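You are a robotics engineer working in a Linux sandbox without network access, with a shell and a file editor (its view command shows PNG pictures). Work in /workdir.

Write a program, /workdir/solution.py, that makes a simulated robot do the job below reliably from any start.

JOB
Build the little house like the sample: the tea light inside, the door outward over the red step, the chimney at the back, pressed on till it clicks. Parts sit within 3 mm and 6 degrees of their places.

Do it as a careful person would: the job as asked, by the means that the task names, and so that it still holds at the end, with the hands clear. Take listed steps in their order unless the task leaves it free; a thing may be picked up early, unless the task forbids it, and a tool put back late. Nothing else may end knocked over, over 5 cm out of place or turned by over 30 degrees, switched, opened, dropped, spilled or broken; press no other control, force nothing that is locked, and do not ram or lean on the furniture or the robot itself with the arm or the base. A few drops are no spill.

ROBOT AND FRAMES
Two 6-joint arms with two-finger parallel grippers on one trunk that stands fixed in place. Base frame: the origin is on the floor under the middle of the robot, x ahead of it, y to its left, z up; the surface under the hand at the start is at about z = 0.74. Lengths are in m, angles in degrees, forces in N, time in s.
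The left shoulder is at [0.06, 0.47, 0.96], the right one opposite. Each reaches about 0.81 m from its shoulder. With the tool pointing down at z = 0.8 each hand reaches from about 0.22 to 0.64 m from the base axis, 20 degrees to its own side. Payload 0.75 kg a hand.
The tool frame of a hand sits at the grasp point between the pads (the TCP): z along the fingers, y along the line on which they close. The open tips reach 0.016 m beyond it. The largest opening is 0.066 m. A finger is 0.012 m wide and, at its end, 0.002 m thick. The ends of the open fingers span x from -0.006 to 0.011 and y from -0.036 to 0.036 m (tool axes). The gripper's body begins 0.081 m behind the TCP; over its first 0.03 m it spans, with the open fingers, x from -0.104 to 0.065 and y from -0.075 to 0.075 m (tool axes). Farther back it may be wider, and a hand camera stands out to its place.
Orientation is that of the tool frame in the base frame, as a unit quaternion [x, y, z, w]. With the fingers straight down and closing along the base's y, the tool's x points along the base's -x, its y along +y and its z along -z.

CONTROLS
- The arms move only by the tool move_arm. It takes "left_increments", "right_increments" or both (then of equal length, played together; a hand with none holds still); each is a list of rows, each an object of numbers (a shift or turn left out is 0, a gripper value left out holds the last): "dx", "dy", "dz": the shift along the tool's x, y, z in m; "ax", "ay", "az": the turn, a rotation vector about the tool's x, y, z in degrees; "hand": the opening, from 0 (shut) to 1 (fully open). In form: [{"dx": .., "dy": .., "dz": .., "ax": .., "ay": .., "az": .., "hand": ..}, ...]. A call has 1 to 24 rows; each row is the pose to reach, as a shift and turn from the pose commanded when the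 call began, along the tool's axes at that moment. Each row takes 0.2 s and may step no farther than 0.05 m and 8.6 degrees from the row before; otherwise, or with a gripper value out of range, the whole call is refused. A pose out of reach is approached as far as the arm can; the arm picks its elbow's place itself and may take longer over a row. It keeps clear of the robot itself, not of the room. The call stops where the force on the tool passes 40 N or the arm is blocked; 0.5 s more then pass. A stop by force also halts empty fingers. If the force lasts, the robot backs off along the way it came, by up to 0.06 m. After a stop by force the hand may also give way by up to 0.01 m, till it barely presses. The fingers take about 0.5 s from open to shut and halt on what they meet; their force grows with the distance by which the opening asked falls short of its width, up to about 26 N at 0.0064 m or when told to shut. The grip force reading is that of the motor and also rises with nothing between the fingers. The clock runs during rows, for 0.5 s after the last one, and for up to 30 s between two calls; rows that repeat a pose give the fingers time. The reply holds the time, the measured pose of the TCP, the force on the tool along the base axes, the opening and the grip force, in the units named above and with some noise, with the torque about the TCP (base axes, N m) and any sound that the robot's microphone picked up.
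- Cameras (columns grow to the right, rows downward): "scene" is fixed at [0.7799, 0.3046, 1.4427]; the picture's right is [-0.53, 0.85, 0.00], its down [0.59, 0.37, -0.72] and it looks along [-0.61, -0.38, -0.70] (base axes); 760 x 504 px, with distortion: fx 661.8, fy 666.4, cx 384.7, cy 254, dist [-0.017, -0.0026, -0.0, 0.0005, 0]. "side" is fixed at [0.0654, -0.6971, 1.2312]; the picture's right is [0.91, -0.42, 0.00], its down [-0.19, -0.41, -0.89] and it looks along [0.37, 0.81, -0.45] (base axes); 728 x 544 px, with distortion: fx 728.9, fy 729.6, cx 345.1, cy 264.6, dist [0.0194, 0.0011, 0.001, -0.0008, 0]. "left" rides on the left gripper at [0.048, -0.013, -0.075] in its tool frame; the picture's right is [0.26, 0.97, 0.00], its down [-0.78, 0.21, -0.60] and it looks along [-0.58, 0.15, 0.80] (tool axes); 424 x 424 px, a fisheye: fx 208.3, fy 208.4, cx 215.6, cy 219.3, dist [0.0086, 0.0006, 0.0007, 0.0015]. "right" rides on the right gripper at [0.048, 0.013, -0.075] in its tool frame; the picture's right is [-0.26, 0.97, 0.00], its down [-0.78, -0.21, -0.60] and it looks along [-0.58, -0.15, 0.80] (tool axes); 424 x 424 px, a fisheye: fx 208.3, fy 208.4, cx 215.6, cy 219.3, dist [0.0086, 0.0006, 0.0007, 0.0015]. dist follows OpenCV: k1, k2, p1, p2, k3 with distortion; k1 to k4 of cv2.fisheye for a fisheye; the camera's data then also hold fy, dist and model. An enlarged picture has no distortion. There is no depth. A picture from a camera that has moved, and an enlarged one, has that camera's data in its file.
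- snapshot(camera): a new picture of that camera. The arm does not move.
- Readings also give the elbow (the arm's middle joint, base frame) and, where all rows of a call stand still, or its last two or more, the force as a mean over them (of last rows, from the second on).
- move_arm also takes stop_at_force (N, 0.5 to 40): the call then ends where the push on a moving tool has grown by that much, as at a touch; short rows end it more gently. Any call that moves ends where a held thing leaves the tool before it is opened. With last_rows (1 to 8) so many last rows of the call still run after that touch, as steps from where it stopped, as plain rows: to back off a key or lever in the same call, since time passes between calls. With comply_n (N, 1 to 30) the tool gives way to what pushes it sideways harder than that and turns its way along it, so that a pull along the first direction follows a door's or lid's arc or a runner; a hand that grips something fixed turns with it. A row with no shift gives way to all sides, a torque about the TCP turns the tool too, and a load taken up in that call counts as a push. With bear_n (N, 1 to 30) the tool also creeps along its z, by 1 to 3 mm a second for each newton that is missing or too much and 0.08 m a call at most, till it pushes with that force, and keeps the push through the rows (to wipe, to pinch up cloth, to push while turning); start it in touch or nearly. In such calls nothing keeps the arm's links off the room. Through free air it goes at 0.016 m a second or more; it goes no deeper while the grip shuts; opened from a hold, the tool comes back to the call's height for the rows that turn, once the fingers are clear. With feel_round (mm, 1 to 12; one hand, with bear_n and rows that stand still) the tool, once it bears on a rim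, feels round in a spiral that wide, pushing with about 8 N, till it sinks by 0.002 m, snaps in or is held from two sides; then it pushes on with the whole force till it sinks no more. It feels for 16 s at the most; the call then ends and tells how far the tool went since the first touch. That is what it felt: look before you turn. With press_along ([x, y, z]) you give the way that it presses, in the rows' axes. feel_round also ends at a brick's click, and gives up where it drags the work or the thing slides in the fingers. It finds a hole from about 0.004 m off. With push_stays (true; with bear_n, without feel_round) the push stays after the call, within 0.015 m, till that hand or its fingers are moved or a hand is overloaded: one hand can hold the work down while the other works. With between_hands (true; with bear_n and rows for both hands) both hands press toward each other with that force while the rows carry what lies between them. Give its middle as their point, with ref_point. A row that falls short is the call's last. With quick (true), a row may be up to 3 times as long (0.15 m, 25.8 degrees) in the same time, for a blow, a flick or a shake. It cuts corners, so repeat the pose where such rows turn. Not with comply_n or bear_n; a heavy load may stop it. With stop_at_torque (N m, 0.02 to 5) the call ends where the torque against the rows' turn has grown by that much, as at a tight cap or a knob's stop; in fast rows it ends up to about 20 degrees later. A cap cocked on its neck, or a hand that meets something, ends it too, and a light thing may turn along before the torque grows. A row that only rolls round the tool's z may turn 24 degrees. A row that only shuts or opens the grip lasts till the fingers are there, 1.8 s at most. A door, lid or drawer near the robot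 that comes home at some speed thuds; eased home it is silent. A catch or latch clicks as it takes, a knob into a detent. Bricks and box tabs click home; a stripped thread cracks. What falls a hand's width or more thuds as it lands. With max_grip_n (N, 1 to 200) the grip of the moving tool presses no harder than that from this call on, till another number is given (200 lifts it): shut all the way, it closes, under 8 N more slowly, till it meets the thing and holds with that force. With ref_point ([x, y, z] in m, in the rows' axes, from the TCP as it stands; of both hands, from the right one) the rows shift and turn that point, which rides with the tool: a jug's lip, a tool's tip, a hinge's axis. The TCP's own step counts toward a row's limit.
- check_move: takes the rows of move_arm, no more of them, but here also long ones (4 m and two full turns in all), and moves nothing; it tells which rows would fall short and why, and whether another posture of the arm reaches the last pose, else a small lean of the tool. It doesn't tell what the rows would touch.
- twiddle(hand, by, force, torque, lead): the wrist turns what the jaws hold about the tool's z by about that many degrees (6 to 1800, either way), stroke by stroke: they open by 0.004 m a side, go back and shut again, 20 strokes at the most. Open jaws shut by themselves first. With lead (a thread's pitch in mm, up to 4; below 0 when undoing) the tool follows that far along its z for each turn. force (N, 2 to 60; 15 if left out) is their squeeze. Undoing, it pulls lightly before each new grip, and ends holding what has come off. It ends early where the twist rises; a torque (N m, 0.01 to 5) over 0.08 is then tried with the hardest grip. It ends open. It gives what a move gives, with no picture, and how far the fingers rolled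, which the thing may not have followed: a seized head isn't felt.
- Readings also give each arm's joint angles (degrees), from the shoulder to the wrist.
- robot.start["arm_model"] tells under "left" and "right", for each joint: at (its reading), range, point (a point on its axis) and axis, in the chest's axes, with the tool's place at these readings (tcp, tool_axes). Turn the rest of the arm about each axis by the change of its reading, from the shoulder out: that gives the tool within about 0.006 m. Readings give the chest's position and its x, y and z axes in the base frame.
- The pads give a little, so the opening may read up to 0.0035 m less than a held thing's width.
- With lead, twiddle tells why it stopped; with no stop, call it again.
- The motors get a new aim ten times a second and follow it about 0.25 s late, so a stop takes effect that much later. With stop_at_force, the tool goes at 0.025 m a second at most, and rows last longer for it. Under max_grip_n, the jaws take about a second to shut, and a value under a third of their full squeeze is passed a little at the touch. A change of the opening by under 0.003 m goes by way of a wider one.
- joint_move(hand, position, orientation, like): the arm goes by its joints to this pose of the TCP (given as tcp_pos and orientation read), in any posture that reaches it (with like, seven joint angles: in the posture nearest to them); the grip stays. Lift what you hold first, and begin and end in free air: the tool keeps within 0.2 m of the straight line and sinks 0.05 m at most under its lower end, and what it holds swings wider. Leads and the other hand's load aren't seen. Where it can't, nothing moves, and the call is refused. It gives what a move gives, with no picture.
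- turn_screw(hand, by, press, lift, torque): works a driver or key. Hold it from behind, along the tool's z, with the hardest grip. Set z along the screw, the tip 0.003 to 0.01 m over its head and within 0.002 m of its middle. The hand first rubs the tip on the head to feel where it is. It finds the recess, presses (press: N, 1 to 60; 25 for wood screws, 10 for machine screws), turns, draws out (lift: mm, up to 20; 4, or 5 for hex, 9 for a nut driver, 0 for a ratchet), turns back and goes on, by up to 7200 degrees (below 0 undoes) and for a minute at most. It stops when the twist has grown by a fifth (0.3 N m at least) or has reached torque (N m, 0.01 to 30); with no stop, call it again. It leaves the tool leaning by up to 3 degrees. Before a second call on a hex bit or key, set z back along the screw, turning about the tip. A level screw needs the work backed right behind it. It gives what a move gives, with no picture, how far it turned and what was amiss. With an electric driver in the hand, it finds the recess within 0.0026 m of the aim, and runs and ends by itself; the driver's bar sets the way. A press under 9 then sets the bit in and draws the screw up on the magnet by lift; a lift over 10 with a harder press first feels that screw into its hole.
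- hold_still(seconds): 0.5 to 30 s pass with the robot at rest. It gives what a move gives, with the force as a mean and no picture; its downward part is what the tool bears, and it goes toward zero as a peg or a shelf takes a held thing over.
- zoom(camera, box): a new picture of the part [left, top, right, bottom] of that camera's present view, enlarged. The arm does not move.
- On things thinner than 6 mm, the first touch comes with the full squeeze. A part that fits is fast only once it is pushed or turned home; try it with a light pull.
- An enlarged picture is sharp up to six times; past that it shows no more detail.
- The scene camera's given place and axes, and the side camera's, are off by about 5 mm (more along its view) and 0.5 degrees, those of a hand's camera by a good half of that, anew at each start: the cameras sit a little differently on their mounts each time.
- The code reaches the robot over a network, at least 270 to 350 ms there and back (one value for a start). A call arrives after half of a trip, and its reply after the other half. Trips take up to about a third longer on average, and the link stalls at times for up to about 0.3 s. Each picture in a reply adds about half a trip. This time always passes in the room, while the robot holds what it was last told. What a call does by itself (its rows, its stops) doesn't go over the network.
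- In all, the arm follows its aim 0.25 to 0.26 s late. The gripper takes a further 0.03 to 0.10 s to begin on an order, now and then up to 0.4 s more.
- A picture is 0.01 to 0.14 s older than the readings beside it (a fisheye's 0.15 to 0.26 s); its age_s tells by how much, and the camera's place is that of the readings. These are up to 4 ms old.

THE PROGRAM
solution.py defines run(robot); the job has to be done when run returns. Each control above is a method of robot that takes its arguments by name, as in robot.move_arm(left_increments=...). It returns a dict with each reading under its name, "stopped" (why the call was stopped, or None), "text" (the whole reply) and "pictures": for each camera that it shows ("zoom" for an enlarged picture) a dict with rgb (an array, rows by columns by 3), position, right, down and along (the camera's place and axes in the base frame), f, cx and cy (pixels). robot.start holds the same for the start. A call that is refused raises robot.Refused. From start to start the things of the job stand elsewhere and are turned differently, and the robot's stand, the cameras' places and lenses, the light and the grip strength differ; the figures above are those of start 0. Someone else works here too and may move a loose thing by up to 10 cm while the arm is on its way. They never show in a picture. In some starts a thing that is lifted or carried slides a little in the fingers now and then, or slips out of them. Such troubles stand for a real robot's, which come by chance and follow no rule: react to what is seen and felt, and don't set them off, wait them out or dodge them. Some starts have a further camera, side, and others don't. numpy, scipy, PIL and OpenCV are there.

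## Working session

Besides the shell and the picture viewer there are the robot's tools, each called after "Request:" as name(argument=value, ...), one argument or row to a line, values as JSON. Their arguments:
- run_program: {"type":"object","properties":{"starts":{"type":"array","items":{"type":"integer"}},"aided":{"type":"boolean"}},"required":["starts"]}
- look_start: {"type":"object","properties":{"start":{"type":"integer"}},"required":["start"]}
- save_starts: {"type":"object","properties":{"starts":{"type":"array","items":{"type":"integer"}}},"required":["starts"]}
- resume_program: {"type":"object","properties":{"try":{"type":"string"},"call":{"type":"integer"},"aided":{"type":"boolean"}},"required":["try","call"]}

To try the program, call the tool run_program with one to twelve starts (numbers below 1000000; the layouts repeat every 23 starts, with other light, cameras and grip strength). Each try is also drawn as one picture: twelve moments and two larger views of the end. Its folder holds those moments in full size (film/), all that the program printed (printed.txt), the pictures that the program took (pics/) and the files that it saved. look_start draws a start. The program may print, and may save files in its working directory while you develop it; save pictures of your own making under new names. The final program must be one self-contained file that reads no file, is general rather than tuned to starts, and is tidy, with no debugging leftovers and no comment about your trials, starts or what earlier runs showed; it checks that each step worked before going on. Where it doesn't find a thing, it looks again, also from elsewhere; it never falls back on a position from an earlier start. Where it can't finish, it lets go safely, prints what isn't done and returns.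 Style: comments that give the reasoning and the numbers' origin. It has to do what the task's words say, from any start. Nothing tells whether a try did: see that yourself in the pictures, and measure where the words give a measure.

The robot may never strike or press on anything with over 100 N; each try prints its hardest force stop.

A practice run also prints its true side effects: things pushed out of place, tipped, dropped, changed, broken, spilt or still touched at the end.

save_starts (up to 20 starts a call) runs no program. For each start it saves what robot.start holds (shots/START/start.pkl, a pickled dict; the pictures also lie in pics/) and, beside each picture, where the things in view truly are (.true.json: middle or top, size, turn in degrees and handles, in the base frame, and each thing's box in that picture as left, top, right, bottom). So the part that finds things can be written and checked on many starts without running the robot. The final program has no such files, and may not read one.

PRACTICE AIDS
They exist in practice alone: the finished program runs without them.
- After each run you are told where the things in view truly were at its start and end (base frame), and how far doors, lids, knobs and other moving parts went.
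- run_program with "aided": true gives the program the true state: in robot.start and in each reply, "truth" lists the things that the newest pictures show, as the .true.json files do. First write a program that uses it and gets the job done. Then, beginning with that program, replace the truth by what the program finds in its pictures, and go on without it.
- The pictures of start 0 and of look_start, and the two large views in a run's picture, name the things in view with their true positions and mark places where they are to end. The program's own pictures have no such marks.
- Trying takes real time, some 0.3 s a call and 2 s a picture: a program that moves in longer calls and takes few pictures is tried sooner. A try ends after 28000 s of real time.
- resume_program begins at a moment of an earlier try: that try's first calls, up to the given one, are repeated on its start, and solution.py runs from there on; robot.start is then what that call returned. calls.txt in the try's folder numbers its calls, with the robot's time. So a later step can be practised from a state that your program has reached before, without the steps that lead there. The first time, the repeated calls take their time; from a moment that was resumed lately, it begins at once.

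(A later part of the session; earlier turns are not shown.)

```bash
cd /workdir && ls -la . src dev && cat build.py mk.sh && wc -l src/*.py && cat src/10_geometry.py src/20_shapes.py
```

```text
.:
total 96
drwxr-xr-x  9 agent agent  4096 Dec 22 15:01 .
drwxr-xr-x 22 root  root   4096 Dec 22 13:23 ..
-rw-r--r--  1 agent agent   224 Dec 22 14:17 build.py
drwxr-xr-x  2 agent agent  4096 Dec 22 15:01 dev
-rw-r--r--  1 agent agent    73 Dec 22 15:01 mk.sh
drwxr-xr-x  3 agent agent  4096 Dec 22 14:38 old
drwxr-xr-x  2 agent agent  4096 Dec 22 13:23 pics
drwxr-xr-x 19 agent agent  4096 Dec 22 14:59 runs
drwxr-xr-x 42 agent agent  4096 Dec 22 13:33 shots
-rw-r--r--  1 agent agent 49705 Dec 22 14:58 solution.py
drwxr-xr-x  2 agent agent  4096 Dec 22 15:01 src
drwxr-xr-x  3 agent agent  4096 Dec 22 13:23 start0

dev:
total 3944
drwxr-xr-x 2 agent agent    4096 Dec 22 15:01 .
drwxr-xr-x 9 agent agent    4096 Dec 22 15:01 ..
-rw-r--r-- 1 agent agent    1085 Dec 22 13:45 a1.py
-rw-r--r-- 1 agent agent     604 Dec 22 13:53 a2.py
-rw-r--r-- 1 agent agent     879 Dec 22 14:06 a3.py
-rw-r--r-- 1 agent agent    2640 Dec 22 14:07 a4.py
-rw-r--r-- 1 agent agent     813 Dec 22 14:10 a5.py
-rw-r--r-- 1 agent agent    1523 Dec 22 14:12 a6.py
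-rw-r--r-- 1 agent agent    1457 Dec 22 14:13 a7.py
-rw-r--r-- 1 agent agent    1111 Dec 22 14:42 b1.py
-rw-r--r-- 1 agent agent     733 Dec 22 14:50 b2.py
-rw-r--r-- 1 agent agent    1664 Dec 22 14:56 b3.py
-rw-r--r-- 1 agent agent    2082 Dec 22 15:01 b4.py
-rw-r--r-- 1 agent agent    2117 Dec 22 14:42 dims.py
-rw-r--r-- 1 agent agent     959 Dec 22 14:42 draw.py
-rw-r--r-- 1 agent agent     973 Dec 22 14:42 dv.py
-rw-r--r-- 1 agent agent  168637 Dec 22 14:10 kin.pkl
-rw-r--r-- 1 agent agent    1501 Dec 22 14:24 lay.py
-rw-r--r-- 1 agent agent    1690 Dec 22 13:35 lib0.py
-rw-r--r-- 1 agent agent    3715 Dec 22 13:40 lib1.py
-rw-r--r-- 1 agent agent 2674605 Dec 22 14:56 m.png
-rw-r--r-- 1 agent agent 1031544 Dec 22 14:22 m1.png
-rw-r--r-- 1 agent agent     612 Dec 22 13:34 mont.py
-rw-r--r-- 1 agent agent    1296 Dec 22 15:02 o1.txt
-rw-r--r-- 1 agent agent    1029 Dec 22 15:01 o2.txt
-rw-r--r-- 1 agent agent     727 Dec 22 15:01 rec.py
-rw-r--r-- 1 agent agent    1557 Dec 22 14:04 rect.py
-rw-r--r-- 1 agent agent    3392 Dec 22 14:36 study.py
-rw-r--r-- 1 agent agent     756 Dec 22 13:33 summ.py
-rw-r--r-- 1 agent agent   29318 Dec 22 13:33 summ.txt
-rw-r--r-- 1 agent agent    1128 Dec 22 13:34 summ2.py
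-rw-r--r-- 1 agent agent    3078 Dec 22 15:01 trace.py
-rw-r--r-- 1 agent agent    2885 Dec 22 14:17 x1.py
-rw-r--r-- 1 agent agent     909 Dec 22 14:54 x2.py
-rw-r--r-- 1 agent agent    1110 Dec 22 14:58 x3.py

src:
total 92
drwxr-xr-x 2 agent agent  4096 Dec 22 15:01 .
drwxr-xr-x 9 agent agent  4096 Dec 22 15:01 ..
-rw-r--r-- 1 agent agent  2705 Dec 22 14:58 10_geometry.py
-rw-r--r-- 1 agent agent  8183 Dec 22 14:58 20_shapes.py
-rw-r--r-- 1 agent agent  2984 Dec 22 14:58 25_world.py
-rw-r--r-- 1 agent agent 17799 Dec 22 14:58 30_vision.py
-rw-r--r-- 1 agent agent 10637 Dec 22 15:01 40_arm.py
-rw-r--r-- 1 agent agent  6163 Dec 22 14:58 45_sight.py
-rw-r--r-- 1 agent agent 10578 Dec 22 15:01 50_plan.py
-rw-r--r-- 1 agent agent 12857 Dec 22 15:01 60_job.py
import glob,sys
s=''.join(open(f).read() for f in sorted(glob.glob('/workdir/src/*.py')))
for f in sys.argv[1:]: s+='\n'+open(f).read()
open('/workdir/solution.py','w').write(s.rstrip()+'\n')
compile(s,'solution.py','exec')
cd /workdir && python3 build.py dev/draw.py dev/rec.py dev/trace.py "$@"
   95 src/10_geometry.py
  142 src/20_shapes.py
   77 src/25_world.py
  317 src/30_vision.py
  200 src/40_arm.py
  119 src/45_sight.py
  211 src/50_plan.py
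  280 src/60_job.py
 1441 total
import copy
from collections import namedtuple

import cv2
import numpy as np
from scipy.ndimage import binary_dilation, distance_transform_edt
from scipy.spatial import ConvexHull
from scipy.spatial.transform import Rotation

# ----------------------------------------------------------------------------------------------
# Geometry. Lengths are in mm and angles in degrees; a pose is a 4 x 4 matrix.
# ----------------------------------------------------------------------------------------------

TABLE_Z = 740.0
UP = np.array([0.0, 0.0, 1.0])
inv, norm = np.linalg.inv, np.linalg.norm


def shift(x=0.0, y=0.0, z=0.0):
    pose = np.eye(4)
    pose[:3, 3] = x, y, z
    return pose


def turn(axis, angle):
    i, j = {"x": (1, 2), "y": (2, 0), "z": (0, 1)}[axis]
    pose = np.eye(4)
    pose[i, i] = pose[j, j] = np.cos(np.radians(angle))
    pose[j, i] = np.sin(np.radians(angle))
    pose[i, j] = -pose[j, i]
    return pose


def from_six(six):
    """The pose with this shift and rotation vector."""
    pose = shift(*six[:3])
    pose[:3, :3] = cv2.Rodrigues(np.radians(np.asarray(six[3:], float)))[0]
    return pose


def to_six(pose):
    return np.r_[pose[:3, 3], Rotation.from_matrix(pose[:3, :3]).as_rotvec(degrees=True)]


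def carry(pose):
    """The matrix that rewrites a small motion in this pose's frame for the outer frame."""
    matrix = np.zeros((6, 6))
    matrix[:3, :3] = matrix[3:, 3:] = pose[:3, :3]
    x, y, z = np.radians(pose[:3, 3])
    matrix[:3, 3:] = np.array([[0, -z, y], [z, 0, -x], [-y, x, 0]]) @ pose[:3, :3]
    return matrix


def apply(pose, points):
    return np.asarray(points, float) @ pose[:3, :3].T + pose[:3, 3]


def unit(vectors):
    return vectors / np.maximum(norm(vectors, axis=-1, keepdims=True), 1e-12)


def wrap(angle):
    return (angle + 180.0) % 360.0 - 180.0


def bearing(vector):
    return np.degrees(np.arctan2(vector[1], vector[0]))


def yaw_of(pose):
    return bearing(pose[:, 0])


def tilt_of(pose):
    return np.degrees(np.arccos(np.clip(pose[2, 2], -1, 1)))


def on_table(x, y, yaw=0.0):
    """A pose on the table, or an array of them."""
    x, y, angle = np.broadcast_arrays(x, y, np.radians(yaw))
    pose = np.tile(shift(z=TABLE_Z), (*x.shape, 1, 1))
    pose[..., 0, 0] = pose[..., 1, 1] = np.cos(angle)
    pose[..., 1, 0], pose[..., 0, 1], pose[..., 0, 3], pose[..., 1, 3] = np.sin(angle), -np.sin(angle), x, y
    return pose


def between(start, end, share):
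    return start @ from_six(to_six(inv(start) @ end) * share)


def grid(*ranges):
    """All combinations of the values in these ranges, one a row."""
    return np.stack(np.meshgrid(*ranges, indexing="ij"), -1).reshape(-1, len(ranges)).astype(float)


# ----------------------------------------------------------------------------------------------
# Shapes of the things, as convex solids with a material on each face. The sizes were measured in
# enlarged pictures. Every part of the house has its front towards its own -y.
# ----------------------------------------------------------------------------------------------

TABLE, WHITE, DARK, RED, WOOD, BURNT, AMBER, HOLE, UNKNOWN = range(9)


class Solid:
    """The convex hull of some corners. Faces square to `cap_axis` may have another material."""

    def __init__(self, corners, material, cap_axis=None, cap_material=None):
        self.corners = np.asarray(corners, float)
        hull = ConvexHull(self.corners)
        _, first, face = np.unique(hull.equations.round(4) + 0.0, axis=0, return_index=True,
                                   return_inverse=True)
        self.planes = hull.equations[first]
        self.materials = np.full(len(first), material)
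        if cap_axis is not None:
            self.materials[np.abs(self.planes[:, cap_axis]) > 0.999] = cap_material
        self.edges = [self.corners[np.intersect1d(hull.simplices[i], hull.simplices[j])]
                      for i, others in enumerate(hull.neighbors) for j in others
                      if i < j and face[i] != face[j]]
        self.centre = self.corners.mean(0)
        self.radius = norm(self.corners - self.centre, axis=1).max()

    def moved(self, pose):
        solid = copy.copy(self)
        solid.corners, solid.edges = apply(pose, self.corners), apply(pose, self.edges)
        solid.centre, solid.planes = apply(pose, self.centre), self.planes @ inv(pose)
        return solid


def prism(outline, axis, low, high, material, cap_material=None):
    corners = [np.insert(np.asarray(p, float), axis, h) for p in outline for h in (low, high)]
    return Solid(corners, material, None if cap_material is None else axis, cap_material)


def oblong(a, b, width, height):
    return [(a + i * width / 2, b + j * height / 2) for i in (-1, 1) for j in (-1, 1)]


def circle(a, b, radius, sides=24):
    angles = np.arange(sides) * 2 * np.pi / sides
    return [(a + radius * np.cos(t), b + radius * np.sin(t)) for t in angles]


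def lathe(profile, material, y=0.0, sides=24):
    """A round solid about an upright axis, from (height, radius) pairs."""
    return Solid([(*p, z) for z, r in profile for p in circle(0, y, r, sides)], material)


class Shape:
    """A rigid thing, with points along all its edges. `mark` is a material that it is told by."""

    def __init__(self, solids, spacing=2.0, mark=None):
        self.solids, self.mark = solids, mark
        self.corners = np.vstack([s.corners for s in solids])
        self.middle = (self.corners.min(0) + self.corners.max(0)) / 2
        self.radius = norm(self.corners - self.middle, axis=1).max()
        points, tangents = [], []
        for a, b in (edge for solid in solids for edge in solid.edges):
            count = max(1, int(norm(b - a) / spacing))
            points += [a + (b - a) * (i + 0.5) / count for i in range(count)]
            tangents += [unit(b - a)] * count
        self.points, self.tangents = np.array(points), np.array(tangents)
        self.feelers = np.vstack([self.points[::3], self.corners[::len(self.corners) // 100 + 1]])

    def distances(self, points):
        """How far each point is from the shape at least; below zero inside it."""
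        return np.min([(points @ s.planes[:, :3].T + s.planes[:, 3]).max(-1) for s in self.solids], axis=0)


def joined(*pieces, mark=None):
    """One shape from several (shape, pose) pairs."""
    return Shape([solid.moved(pose) for shape, pose in pieces for solid in shape.solids], 3.0, mark)


PLATE_TOP = 26.0    # top of the base's white plate over the table
TAB = 8.0           # depth of the tabs, the slots and the tea light's recess
HOLDER_TOP = 16.0
RIDGE_TOP = 64.0    # over the roof's eaves
PEG = 11.0          # the height of the chimney's peg


def wall_shape(outline, tab_width, windows, door=()):
    """Plywood, 6 mm thick, with pale faces and burnt edges. The origin is over the bevelled tab."""
    tab = [(*p, z) for z, bevel in ((0, 0), (1.2 - TAB, 0), (-TAB, 2))
           for p in oblong(0, 0, tab_width - bevel, 6 - bevel)]
    return Shape([prism(outline, 1, -3, 3, BURNT, WOOD), Solid(tab, WOOD), *door,
                  *[prism(window, 1, -3.02, 3.02, UNKNOWN) for window in windows]], mark=RED if door else None)


GABLE_OUTLINE = [(-38, 0), (38, 0), (38, 60), (0, 98), (-38, 60)]
SIDE_WALL = wall_shape(oblong(0, 29.5, 57, 59), 32, [oblong(x, 30.5, 17, 23) for x in (-13.5, 13.5)])
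WINDOW_GABLE = wall_shape(GABLE_OUTLINE, 44, [circle(0, 70, 7, 8), oblong(0, 33, 22, 24)])
DOOR_GABLE = wall_shape(GABLE_OUTLINE, 44, [circle(0, 70, 7, 8), oblong(-22, 36, 13, 20), oblong(22, 36, 13, 20)],
                        [prism(circle(0, 33, 11, 16) + [(-11, 1), (11, 1)], 1, -3.6, -2.9, RED)])
BASE = Shape([prism(oblong(0, 0, 129.6, 103.6), 2, 0.4, PLATE_TOP - TAB - 0.4, DARK),
              prism(oblong(0, 0, 122, 96), 2, PLATE_TOP - TAB, PLATE_TOP, WOOD, WHITE),
              prism(oblong(0, -43, 30, 8), 2, PLATE_TOP, PLATE_TOP + 3, RED),
              *[prism(cut, 2, PLATE_TOP, PLATE_TOP + 0.02, HOLE)
                for cut in (circle(0, 0, 19.2, 48), oblong(0, 32, 44.7, 6.6), oblong(0, -32, 44.7, 6.6),
                            oblong(35, 0, 6.6, 32.7), oblong(-35, 0, 6.6, 32.7))]], mark=RED)
HOLDER = Shape([prism(oblong(0, 0, 150, 90), 2, 0, HOLDER_TOP, WOOD)])
ROOF = Shape([*[prism([(0, 45.8), (0, 54.8), (s * 50, 4.6), (s * 45.8, 0)], 1, -45.7, 45.7, RED) for s in (-1, 1)],
              prism(oblong(0, RIDGE_TOP - 7.8, 13, 15.6), 1, -45.72, 45.72, WHITE),
              lathe([(RIDGE_TOP, 2.9), (RIDGE_TOP + 9.3, 2.9), (RIDGE_TOP + 11.3, 1.7)], WOOD, 28, 16)], mark=WOOD)
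CHIMNEY = Shape([lathe([(0, 8), (19, 8)], DARK), lathe([(19, 9.5), (24, 9.5)], DARK)], 1.0)
TEA_LIGHT = Shape([lathe([(0, 17.8), (2, 18.4)], UNKNOWN),      # its foot is lost in its own shadow
                   lathe([(2, 18.4), (16.2, 18.3)], WHITE, sides=48),
                   lathe([(16.2, 2.65), (22.6, 4.65), (30.3, 2.55), (35.7, 0.3)], AMBER, sides=16)], 1.0, AMBER)

# Where the parts stand in the holder, and where they belong: on the base, the chimney on the roof.
SIDE_SLOTS = [shift(x, 0, HOLDER_TOP) @ turn("z", 90) for x in (57, -19)]
GABLE_SLOTS = [shift(x, 0, HOLDER_TOP) @ turn("z", 90) for x in (19, -57)]
LIGHT_SEAT = shift(z=PLATE_TOP - TAB)
SIDE_SEATS = [shift(x, 0, PLATE_TOP) @ turn("z", 90) for x in (35, -35)]
DOOR_SEAT, WINDOW_SEAT = shift(0, -32, PLATE_TOP), shift(0, 32, PLATE_TOP)
ROOF_SEAT = shift(z=78)
CHIMNEY_SEAT = shift(0, 28, RIDGE_TOP)

FULL_HOLDER = joined((HOLDER, np.eye(4)), *[(SIDE_WALL, slot) for slot in SIDE_SLOTS],
                     *[(WINDOW_GABLE, slot) for slot in GABLE_SLOTS], mark=BURNT)
HOUSE = joined((BASE, np.eye(4)), *[(SIDE_WALL, seat) for seat in SIDE_SEATS], (DOOR_GABLE, DOOR_SEAT),
               (WINDOW_GABLE, WINDOW_SEAT), (ROOF, ROOF_SEAT), (CHIMNEY, ROOF_SEAT @ CHIMNEY_SEAT), mark=WOOD)

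# The robot's own parts, in the tool's frame. Only the fingers' ends are exact; the rest are
# envelopes that hide things in pictures and must keep clear of them.
TIP = np.array([3.5, 0.0, 15.8])
FINGERS = [Shape([Solid([(x, s * y, TIP[2]) for x in (-1.4, 8.5) for y in (-0.1, 1.5)]
                        + [(x, s * y, TIP[2] - 50) for x in (-18.7, 18.8) for y in (4.5, 22.3)], DARK),
                  Solid([(x, s * y, TIP[2] - 48) for x in (-19, 20) for y in (4, 22.5)]
                        + [(x, s * y, TIP[2] - back) for x in (-26, 31) for y in (4.5, 27.5) for back in (60, 90)],
                        UNKNOWN)]) for s in (-1, 1)]
PALM = Shape([prism(oblong(0, 0, 44, 152), 2, -112, -70, UNKNOWN),      # the fingers' rail
              prism(oblong(45, 0, 42, 56), 2, -96, -62, UNKNOWN),       # the camera
              prism(oblong(-62, 0, 88, 50), 2, -150, -84, UNKNOWN),     # the mount on the other side
              prism(oblong(0, 0, 70, 70), 2, -235, -112, UNKNOWN)], 6.0)
LIMB = Shape([prism(oblong(0, 0, 60, 70), 2, -30, 330, UNKNOWN)], 20.0)
```

```bash
cd /workdir && cat src/25_world.py src/30_vision.py
```

```text
# ----------------------------------------------------------------------------------------------
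# What is known about the room. Arms, cameras and things form a tree of poses, and one Kalman
# filter holds the doubt about all of them. So a picture of the base also corrects the arm that
# took it, and a picture of the fingers corrects the camera's mount.
# ----------------------------------------------------------------------------------------------

EXACT = np.zeros(6)
Placed = namedtuple("Placed", "shape pose")     # a shape at a pose that is only thought of


class World:
    def __init__(self):
        self.nodes, self.doubt = [], np.zeros((0, 0))

    def state(self):
        return [node.local for node in self.nodes], self.doubt.copy()

    def restore(self, state):
        for node, local in zip(self.nodes, state[0]):
            node.local = local
        self.doubt = state[1].copy()

    def bodies(self):
        return [node for node in self.nodes if isinstance(node, Body) and node.known]


class Node:
    """A pose relative to a parent (or the room). Its error is a small motion in its own frame."""

    def __init__(self, world, parent=None, local=np.eye(4), spread=EXACT):
        self.world, self.parent, self.local = world, parent, local
        self.block = slice(len(world.doubt), len(world.doubt) + 6)
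        world.nodes.append(self)
        world.doubt = np.pad(world.doubt, (0, 6))
        self.loosen(spread)

    @property
    def pose(self):
        return self.parent.pose @ self.local if self.parent else self.local

    def own_rates(self):
        return np.eye(6)

    def nudge(self, error):
        self.local = self.local @ from_six(error)

    def rates(self, frame):
        """How this node moves, in the given frame, with each of the world's errors."""
        rates = self.parent.rates(frame) if self.parent else np.zeros((6, len(self.world.doubt)))
        rates[:, self.block] = carry(inv(frame) @ self.pose) @ self.own_rates()
        return rates

    def loosen(self, spread, pivot=None, keep=1.0):
        """Adds doubt: shifts and turns in the pivot's frame. `keep` scales the doubt that was there."""
        root = np.diag(spread) if pivot is None else carry(inv(self.pose) @ pivot) * spread
        doubt = self.world.doubt
        doubt[self.block] *= keep
        doubt[:, self.block] *= keep
        doubt[self.block, self.block] += root @ root.T

    def put(self, pose, spread, parent=None, pivot=None):
        self.parent, self.local = parent, inv(parent.pose) @ pose if parent else pose
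        self.loosen(spread, pivot, keep=0.0)


class Body(Node):
    """A node with a shape. It counts in pictures and as an obstacle once its place is known."""

    def __init__(self, world, name, shape, parent=None):
        super().__init__(world, parent)
        self.name, self.shape, self.known = name, shape, parent is not None

    @property
    def middle(self):
        return apply(self.pose, self.shape.middle)


# ----------------------------------------------------------------------------------------------
# Vision: the shapes' edges are fitted to the edges in a picture.
# ----------------------------------------------------------------------------------------------

# Each material's mean and spread in (log brightness, log red/green, log green/blue), relative to
# the white table in the same picture, which takes out the exposure and the colour cast.
COLOURS = np.array([[(-0.10, 0.00, 0.00), (0.28, 0.05, 0.06)],     # TABLE
                    [(-0.02, 0.02, 0.07), (0.28, 0.05, 0.07)],     # WHITE
                    [(-1.50, 0.00, 0.00), (0.38, 0.12, 0.14)],     # DARK
                    [(-0.95, 1.05, -0.05), (0.50, 0.30, 0.20)],    # RED
                    [(-0.75, 0.25, 0.40), (0.55, 0.10, 0.14)],     # WOOD
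                    [(-1.10, 0.31, 0.24), (0.45, 0.11, 0.10)],     # BURNT
                    [(-0.40, 0.30, 0.70), (0.40, 0.12, 0.22)],     # AMBER
                    [(-1.50, 0.10, 0.15), (0.50, 0.18, 0.28)]], np.float32)  # HOLE


class View:
    """A picture with its lens and the pose of its camera."""

    def __init__(self, picture, camera=None):
        self.rgb = np.asarray(picture["rgb"], np.float32)
        self.size = np.array(self.rgb.shape[1::-1])
        self.focal = np.array([picture["f"], picture.get("fy", picture["f"])])
        self.centre = np.array([picture["cx"], picture["cy"]])
        self.lens, self.dist = picture.get("model"), picture.get("dist")
        self.stated_pose = shift(*np.asarray(picture["position"]) * 1000)
        axes = np.transpose([picture[k] for k in ("right", "down", "along")])
        self.stated_pose[:3, :3] = Rotation.from_matrix(axes).as_matrix()
        self.camera, self.pose = camera, camera.pose if camera else self.stated_pose
        coarse = cv2.blur(self.rgb, (3, 3))[::4, ::4].reshape(-1, 3)
        pale = coarse.min(1)
        self.white = np.maximum(np.median(coarse[pale >= 0.8 * np.percentile(pale, 97)], axis=0), 20)
        self.maps = {}

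    def pixels(self, points):
        """Where points in the camera's frame lie in the picture."""
        x, z = points[..., :2], points[..., 2:]
        if self.lens == "fisheye":
            off = np.maximum(norm(x, axis=-1, keepdims=True), 1e-9)
            angle = np.arctan2(off, z)
            x = x / off * angle * np.polyval([*self.dist[3::-1], 1], angle ** 2)
        else:
            x = x / np.maximum(z, 1e-3)
            if self.dist is not None:
                k1, k2, p1, p2, k3 = self.dist
                r2 = np.minimum((x ** 2).sum(-1, keepdims=True), 1.5)
                skew = np.array([p2, p1])
                x = x * (np.polyval([k3, k2, k1, 1], r2) + 2 * (x @ skew)[..., None]) + r2 * skew
        return x * self.focal + self.centre

    def project(self, points):
        return self.pixels(apply(inv(self.pose), points))

    def rays(self, pixels):
        """Directions in the room of these pixels (the lens is undone by iteration)."""
        x = (pixels - self.centre) / self.focal
        for _ in range(5):
            off = np.maximum(norm(x, axis=-1, keepdims=True), 1e-9)
            if self.lens == "fisheye":
                ray = np.concatenate([x / off * np.sin(off), np.cos(off)], -1)
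            else:
                ray = np.concatenate([x, np.ones_like(off)], -1)
            x = x + (pixels - self.pixels(ray)) / self.focal
        return unit(ray) @ self.pose[:3, :3].T

    def shows(self, pixels, margin=4):
        inside = ((pixels > margin) & (pixels < self.size - 1 - margin)).all(-1)
        if self.lens == "fisheye":      # black beyond the image circle
            inside &= norm(pixels - self.centre, axis=-1) < 0.52 * self.size[0] - margin
        return inside

    def likeness(self, rgb, material):
        """0 to 1: how well these colours suit the material(s)."""
        logs = np.log(np.maximum(rgb, 0) / self.white + 0.06) - np.log(1.06)
        features = np.stack([logs.mean(-1), logs[..., 0] - logs[..., 1], logs[..., 1] - logs[..., 2]], -1)
        misfit = (((features - COLOURS[material, 0]) / COLOURS[material, 1]) ** 2).sum(-1)
        return 1 / (1 + (misfit / 7) ** 3)

    def material_maps(self, blur):
        """Each material's likeness over the picture at half size, blurred by so many pixels."""
        if not self.maps:
            small = cv2.resize(self.rgb, None, fx=0.5, fy=0.5, interpolation=cv2.INTER_AREA)
            self.maps[0] = self.likeness(small, np.arange(UNKNOWN)[:, None, None]).astype(np.float32)
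        if blur not in self.maps:
            self.maps[blur] = np.array([cv2.GaussianBlur(m, None, blur) for m in self.maps[0]])
        return self.maps[blur]


def sample(image, pixels):
    maps = np.clip(pixels, -1e4, 1e4).astype(np.float32)
    return cv2.remap(image, maps[..., 0], maps[..., 1], cv2.INTER_LINEAR, borderMode=cv2.BORDER_REPLICATE)


def cast(origin, rays, bodies):
    """For each ray the distance, the material, the body's index and the normal of the first hit."""
    depth, normal = np.full(len(rays), np.inf), np.zeros((len(rays), 3))
    material, owner = np.full(len(rays), TABLE), np.full(len(rays), -1)
    for index, body in enumerate(bodies):
        pose = body.pose
        start, along = apply(inv(pose), origin), rays @ pose[:3, :3]
        for solid in body.shape.solids:
            to_centre = solid.centre - start
            near = np.flatnonzero(to_centre @ to_centre - (along @ to_centre) ** 2 < solid.radius ** 2)
            if not len(near):
                continue
            rate = along[near] @ solid.planes[:, :3].T + 1e-12
            reach = -(solid.planes[:, :3] @ start + solid.planes[:, 3]) / rate
            entries = np.where(rate < 0, reach, -np.inf)
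            face, enter = entries.argmax(1), entries.max(1)
            hit = (enter > 0) & (enter < np.where(rate > 0, reach, np.inf).min(1)) & (enter < depth[near])
            near, face = near[hit], face[hit]
            depth[near], material[near], owner[near] = enter[hit], solid.materials[face], index
            normal[near] = solid.planes[face, :3] @ pose[:3, :3].T
    return depth, material, owner, normal


class Outline:
    """The points on the bodies' edges that should show in a view, with the material on each side."""

    def __init__(self, view, bodies, others=()):
        eye, everything = view.pose[:3, 3], [*bodies, *others]
        owner = np.concatenate([np.full(len(b.shape.points), i) for i, b in enumerate(bodies)])
        local = np.vstack([b.shape.points for b in bodies])
        points = np.vstack([apply(b.pose, b.shape.points) for b in bodies])
        tangents = np.vstack([b.shape.tangents @ b.pose[:3, :3].T for b in bodies])
        distance = norm(points - eye, axis=1)
        across = np.cross(unit(points - eye), tangents)
        keep = np.flatnonzero(view.shows(view.project(points)) & (norm(across, axis=1) > 0.03))
        owner, local, points, tangents = owner[keep], local[keep], points[keep], tangents[keep]
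        distance, across = distance[keep], unit(across[keep])

        # Rays just beside an edge tell whether it is hidden and what lies on either side. Those
        # 2 pixels away must find the same, or the two sides would blur into a third material.
        hits = [cast(eye, unit(points + side * 0.01 * across - eye), everything) for side in (-1, 1)]
        (depth_a, a, owner_a, normal_a), (depth_b, b, owner_b, normal_b) = hits
        good = (np.abs(np.minimum(depth_a, depth_b) - distance) < 0.6) & (np.maximum(a, b) < UNKNOWN)
        apart = (owner_a != owner_b) | ((normal_a * normal_b).sum(1) < 0.3)
        good &= (a != b) | ((a == WHITE) & apart)
        step = (2 * distance / view.focal[0])[:, None] * across
        for side, material in ((-1, a), (1, b)):
            rays = unit(points[good] + side * step[good] - eye)
            good[good] = cast(eye, rays, everything)[1] == material[good]

        # Edges that point at the camera crowd into few pixels: keep one point for each.
        pixels = view.project(points)
        keep = np.flatnonzero(good)
        keep = keep[np.unique((pixels[keep] / 2).round(), axis=0, return_index=True)[1]]
        self.owner, self.local, self.pixels = owner[keep], local[keep], pixels[keep]
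        self.materials = np.c_[a[keep], b[keep]]
        self.along = unit(view.project(points[keep] + 0.05 * tangents[keep]) - self.pixels)
        self.normal = self.along[:, ::-1] * (1, -1)
        outward = view.project(points[keep] + 0.05 * across[keep]) - self.pixels
        self.normal *= np.sign((self.normal * outward).sum(1, keepdims=True))

    def edges(self, view, reach):
        """The steps in colour across each point: (offsets in pixels, how well each one suits)."""
        offsets = np.arange(-reach - 3, reach + 3.1, 0.5)
        line = self.pixels[:, None] + offsets[:, None] * self.normal[:, None]
        colours = sum(sample(view.rgb, line + k * self.along[:, None]) for k in (-1, 0, 1)) / 3
        colours = cv2.GaussianBlur(colours, (7, 1), 1.2)
        slope = norm((colours[:, 7:-3] - colours[:, 3:-7]) / view.white, axis=-1)
        before, here, after = slope[:, :-2], slope[:, 1:-1], slope[:, 2:]
        a, b = self.materials[:, :1], self.materials[:, 1:]
        suits = view.likeness(colours[:, 1:-11], a) * view.likeness(colours[:, 11:-1], b)
        contrast = 0.05 + 0.35 * np.abs(np.exp(COLOURS[a, 0, 0]) - np.exp(COLOURS[b, 0, 0]))
        suits = suits * here ** 2 / (here ** 2 + contrast ** 2) * ((here > before) & (here >= after))
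        exact = offsets[6:-6] + 0.25 * (before - after) / np.minimum(before + after - 2 * here, -1e-6)
        best = np.argsort(-suits, axis=1)[:, :4]
        return np.take_along_axis(exact, best, 1), np.take_along_axis(suits, best, 1)


class Play:
    """The ways in which some bodies may be off relative to a view's camera, each of unit spread."""

    def __init__(self, view, bodies):
        self.view, self.bodies, self.world = view, bodies, bodies[0].world
        self.others = [body for body in self.world.bodies() if body not in bodies]
        relative = np.vstack([body.rates(body.pose) - view.camera.rates(body.pose) for body in bodies])
        sizes, ways = np.linalg.eigh(relative @ self.world.doubt @ relative.T)
        ways, sizes = ways[:, sizes > 1e-6], np.sqrt(sizes[sizes > 1e-6])
        self.motions = (ways * sizes).reshape(len(bodies), 6, -1)
        self.errors = self.world.doubt @ relative.T @ (ways / sizes)
        self.used = np.zeros(len(sizes))

    def pixel_rates(self, outline):
        """The outline's pixels now, and how they move with each way: (N, 2) and (N, 2, ways)."""
        points, rates = np.zeros_like(outline.local), np.zeros((len(outline.local), 3, len(self.used)))
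        for i, (body, motion) in enumerate(zip(self.bodies, self.motions)):
            mine, pose = outline.owner == i, body.pose
            turned = np.cross(np.radians(motion[3:].T), outline.local[mine, None]).transpose(0, 2, 1)
            points[mine], rates[mine] = apply(pose, outline.local[mine]), pose[:3, :3] @ (motion[:3] + turned)
        pixels = self.view.project(points)
        lens = np.stack([(self.view.project(points + 0.05 * e) - pixels) / 0.05 for e in np.eye(3)], -1)
        return pixels, lens @ rates

    def use(self, step):
        self.used = self.used + step
        errors = self.errors @ step
        for node in self.world.nodes:
            if errors[node.block].any():
                node.nudge(errors[node.block])
        self.view.pose = self.view.camera.pose

    def narrow(self, information):
        self.world.doubt -= self.errors @ (np.eye(len(self.used)) - inv(information)) @ self.errors.T


def rough_fit(play):
    """Brings the bodies within a few pixels by trying many poses, narrowing round the best ones."""
    random = np.random.default_rng(0)
    for narrowing in range(2):
        outline = Outline(play.view, play.bodies, play.others)
        chosen = random.permutation(np.flatnonzero(outline.materials.max(1, initial=0) > WHITE))[:160]
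        if len(chosen) < 8:
            return
        pixels, rates = (x[chosen] for x in play.pixel_rates(outline))
        (a, b), normal = outline.materials[chosen].T, outline.normal[chosen]
        rates = rates.reshape(-1, len(play.used))
        _, sizes, ways = np.linalg.svd(rates, full_matrices=False)
        ways = ways[sizes > 2.5 * np.sqrt(len(chosen))]     # the rest is within the fine fit's reach
        if not len(ways):
            return
        rates, used = rates @ ways.T, ways @ play.used
        mean, root = np.zeros(len(ways)), np.eye(len(ways)) * 1.2 * 0.4 ** narrowing
        for count in (3000, 1000, 600, 600, 600, 600):
            blur = int(np.clip(np.sqrt(((rates @ root) ** 2).sum() / len(chosen)) / 7, 1, 4)) * 0.6
            soft = play.view.material_maps(blur)
            tries = mean + random.normal(size=(count, len(mean))) @ root.T
            tries[0] = mean
            places = (pixels + (tries @ rates.T).reshape(count, -1, 2)) / 2
            sides = []
            for side, this, that in ((-1, a, b), (1, b, a)):
                at = places + side * (blur + 0.5) * normal + 0.25
                x, y = (np.clip(at[..., k], 0, soft.shape[2 - k] - 1).astype(int) for k in (0, 1))
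                sides.append(np.maximum(soft[this, y, x] - 0.5 * soft[that, y, x], 0))
            score = np.sqrt(sides[0] * sides[1]).mean(1) - 0.002 * ((tries + used) ** 2).sum(1)
            best = tries[np.argsort(-score)[:25]]
            weights = np.geomspace(1, 0.1, len(best))
            mean = np.average(best, axis=0, weights=weights)
            root = np.linalg.cholesky(np.cov(best.T, aweights=weights) + 0.03 * root @ root.T)
        play.use(mean @ ways)


class Fit:
    """Corrects the world until the bodies' edges lie on the picture's.

    `found` tells for each point of the outline, from 0 to 1, whether the picture bears it out.
    """

    def __init__(self, view, bodies, reaches=(10, 5, 3)):
        self.play = play = Play(view, bodies)
        rough_fit(play)
        for reach in reaches:
            self.outline = outline = Outline(view, bodies, play.others)
            self.found = np.zeros(len(outline.owner))
            if len(outline.owner) < 6:
                return
            offsets, suits = outline.edges(view, reach)
            rows = np.arange(len(offsets))
            for width in np.geomspace(reach / 2, max(reach / 6, 0.6), 5):
                pixels, rates = play.pixel_rates(outline)
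                rates = np.einsum("ni,nik->nk", outline.normal, rates)
                gaps = offsets - ((pixels - outline.pixels) * outline.normal).sum(1, keepdims=True)
                weights = suits / (1 + (gaps / width) ** 2 / 2) ** 2
                pick = weights.argmax(1)
                gap, suit = gaps[rows, pick], suits[rows, pick]
                # Neighbouring points err alike, so each counts as if it were twice as far off.
                weight = weights[rows, pick] / (2 * width) ** 2
                information = rates.T @ (rates * weight[:, None]) + np.eye(len(play.used))
                play.use(np.linalg.solve(information, rates.T @ (weight * gap) - play.used))
        play.narrow(information)
        self.found = np.minimum(suit / 0.3, 1) * (np.abs(gap) < 1.5)

    def share(self, body=None, material=None):
        """The share of the expected edge points that were found; very few of them count for less."""
        mine = np.ones(len(self.found), bool)
        if body is not None:
            mine &= self.outline.owner == self.play.bodies.index(body)
        if material is not None:
            mine &= (self.outline.materials == material).any(1)
        return self.found[mine].sum() / max(mine.sum(), 12 if material else 25)


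def guesses(view, shape, rests, centre, reach, known):
    """Slides a shape over the table round a centre, in each of its ways to rest there.

    Returns (score, pose) for the best place of each: how well the picture has the right material
    at points spread over the shape and just round it. What known bodies cover doesn't count.
    """
    random = np.random.default_rng(0)
    free = np.ones(view.material_maps(1.2).shape[1:], np.float32)
    for body in known:
        for solid in body.shape.solids:
            corners = apply(inv(view.pose) @ body.pose, solid.corners)
            if corners[:, 2].min() > 10:
                cv2.fillConvexPoly(free, cv2.convexHull((view.pixels(corners) / 2).astype(np.int32)), 0.0)
    maps = np.pad(view.material_maps(1.2) * free, ((0, 0), (1, 1), (1, 1)))
    steps = np.arange(-reach, reach + 1, np.clip(shape.radius / 9, 3, 9))
    shifts, eye, results = grid(steps, steps, [0]), view.pose[:3, 3], []
    for rest in rests:
        pose = on_table(*centre) @ rest
        aims = random.choice(shape.points, (2, 800))
        aims = shape.middle + (aims[0] + (aims[1] - aims[0]) * random.random((800, 1)) - shape.middle) * 1.4
        rays = unit(apply(pose, aims) - eye)
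        depth, material, _, _ = cast(eye, rays, [Placed(shape, pose)])
        points = eye + rays * np.where(material == TABLE, norm(apply(pose, aims) - eye, axis=1), depth)[:, None]
        scores, weights = [], []
        for kind in np.unique(material[material < UNKNOWN]):
            pixels = view.project(points[material == kind][:16] + shifts[:, None]) / 2 + 1.25
            x, y = (np.clip(pixels[..., k], 0, maps.shape[2 - k] - 1).astype(int) for k in (0, 1))
            scores.append(np.log(maps[kind, y, x].mean(1) + 0.05))
            weights.append(np.sqrt(min((material == kind).sum(), 60)))
        score = np.exp(np.average(scores, axis=0, weights=weights))
        results.append((score.max(), shift(*shifts[score.argmax()]) @ pose))
    return results
```

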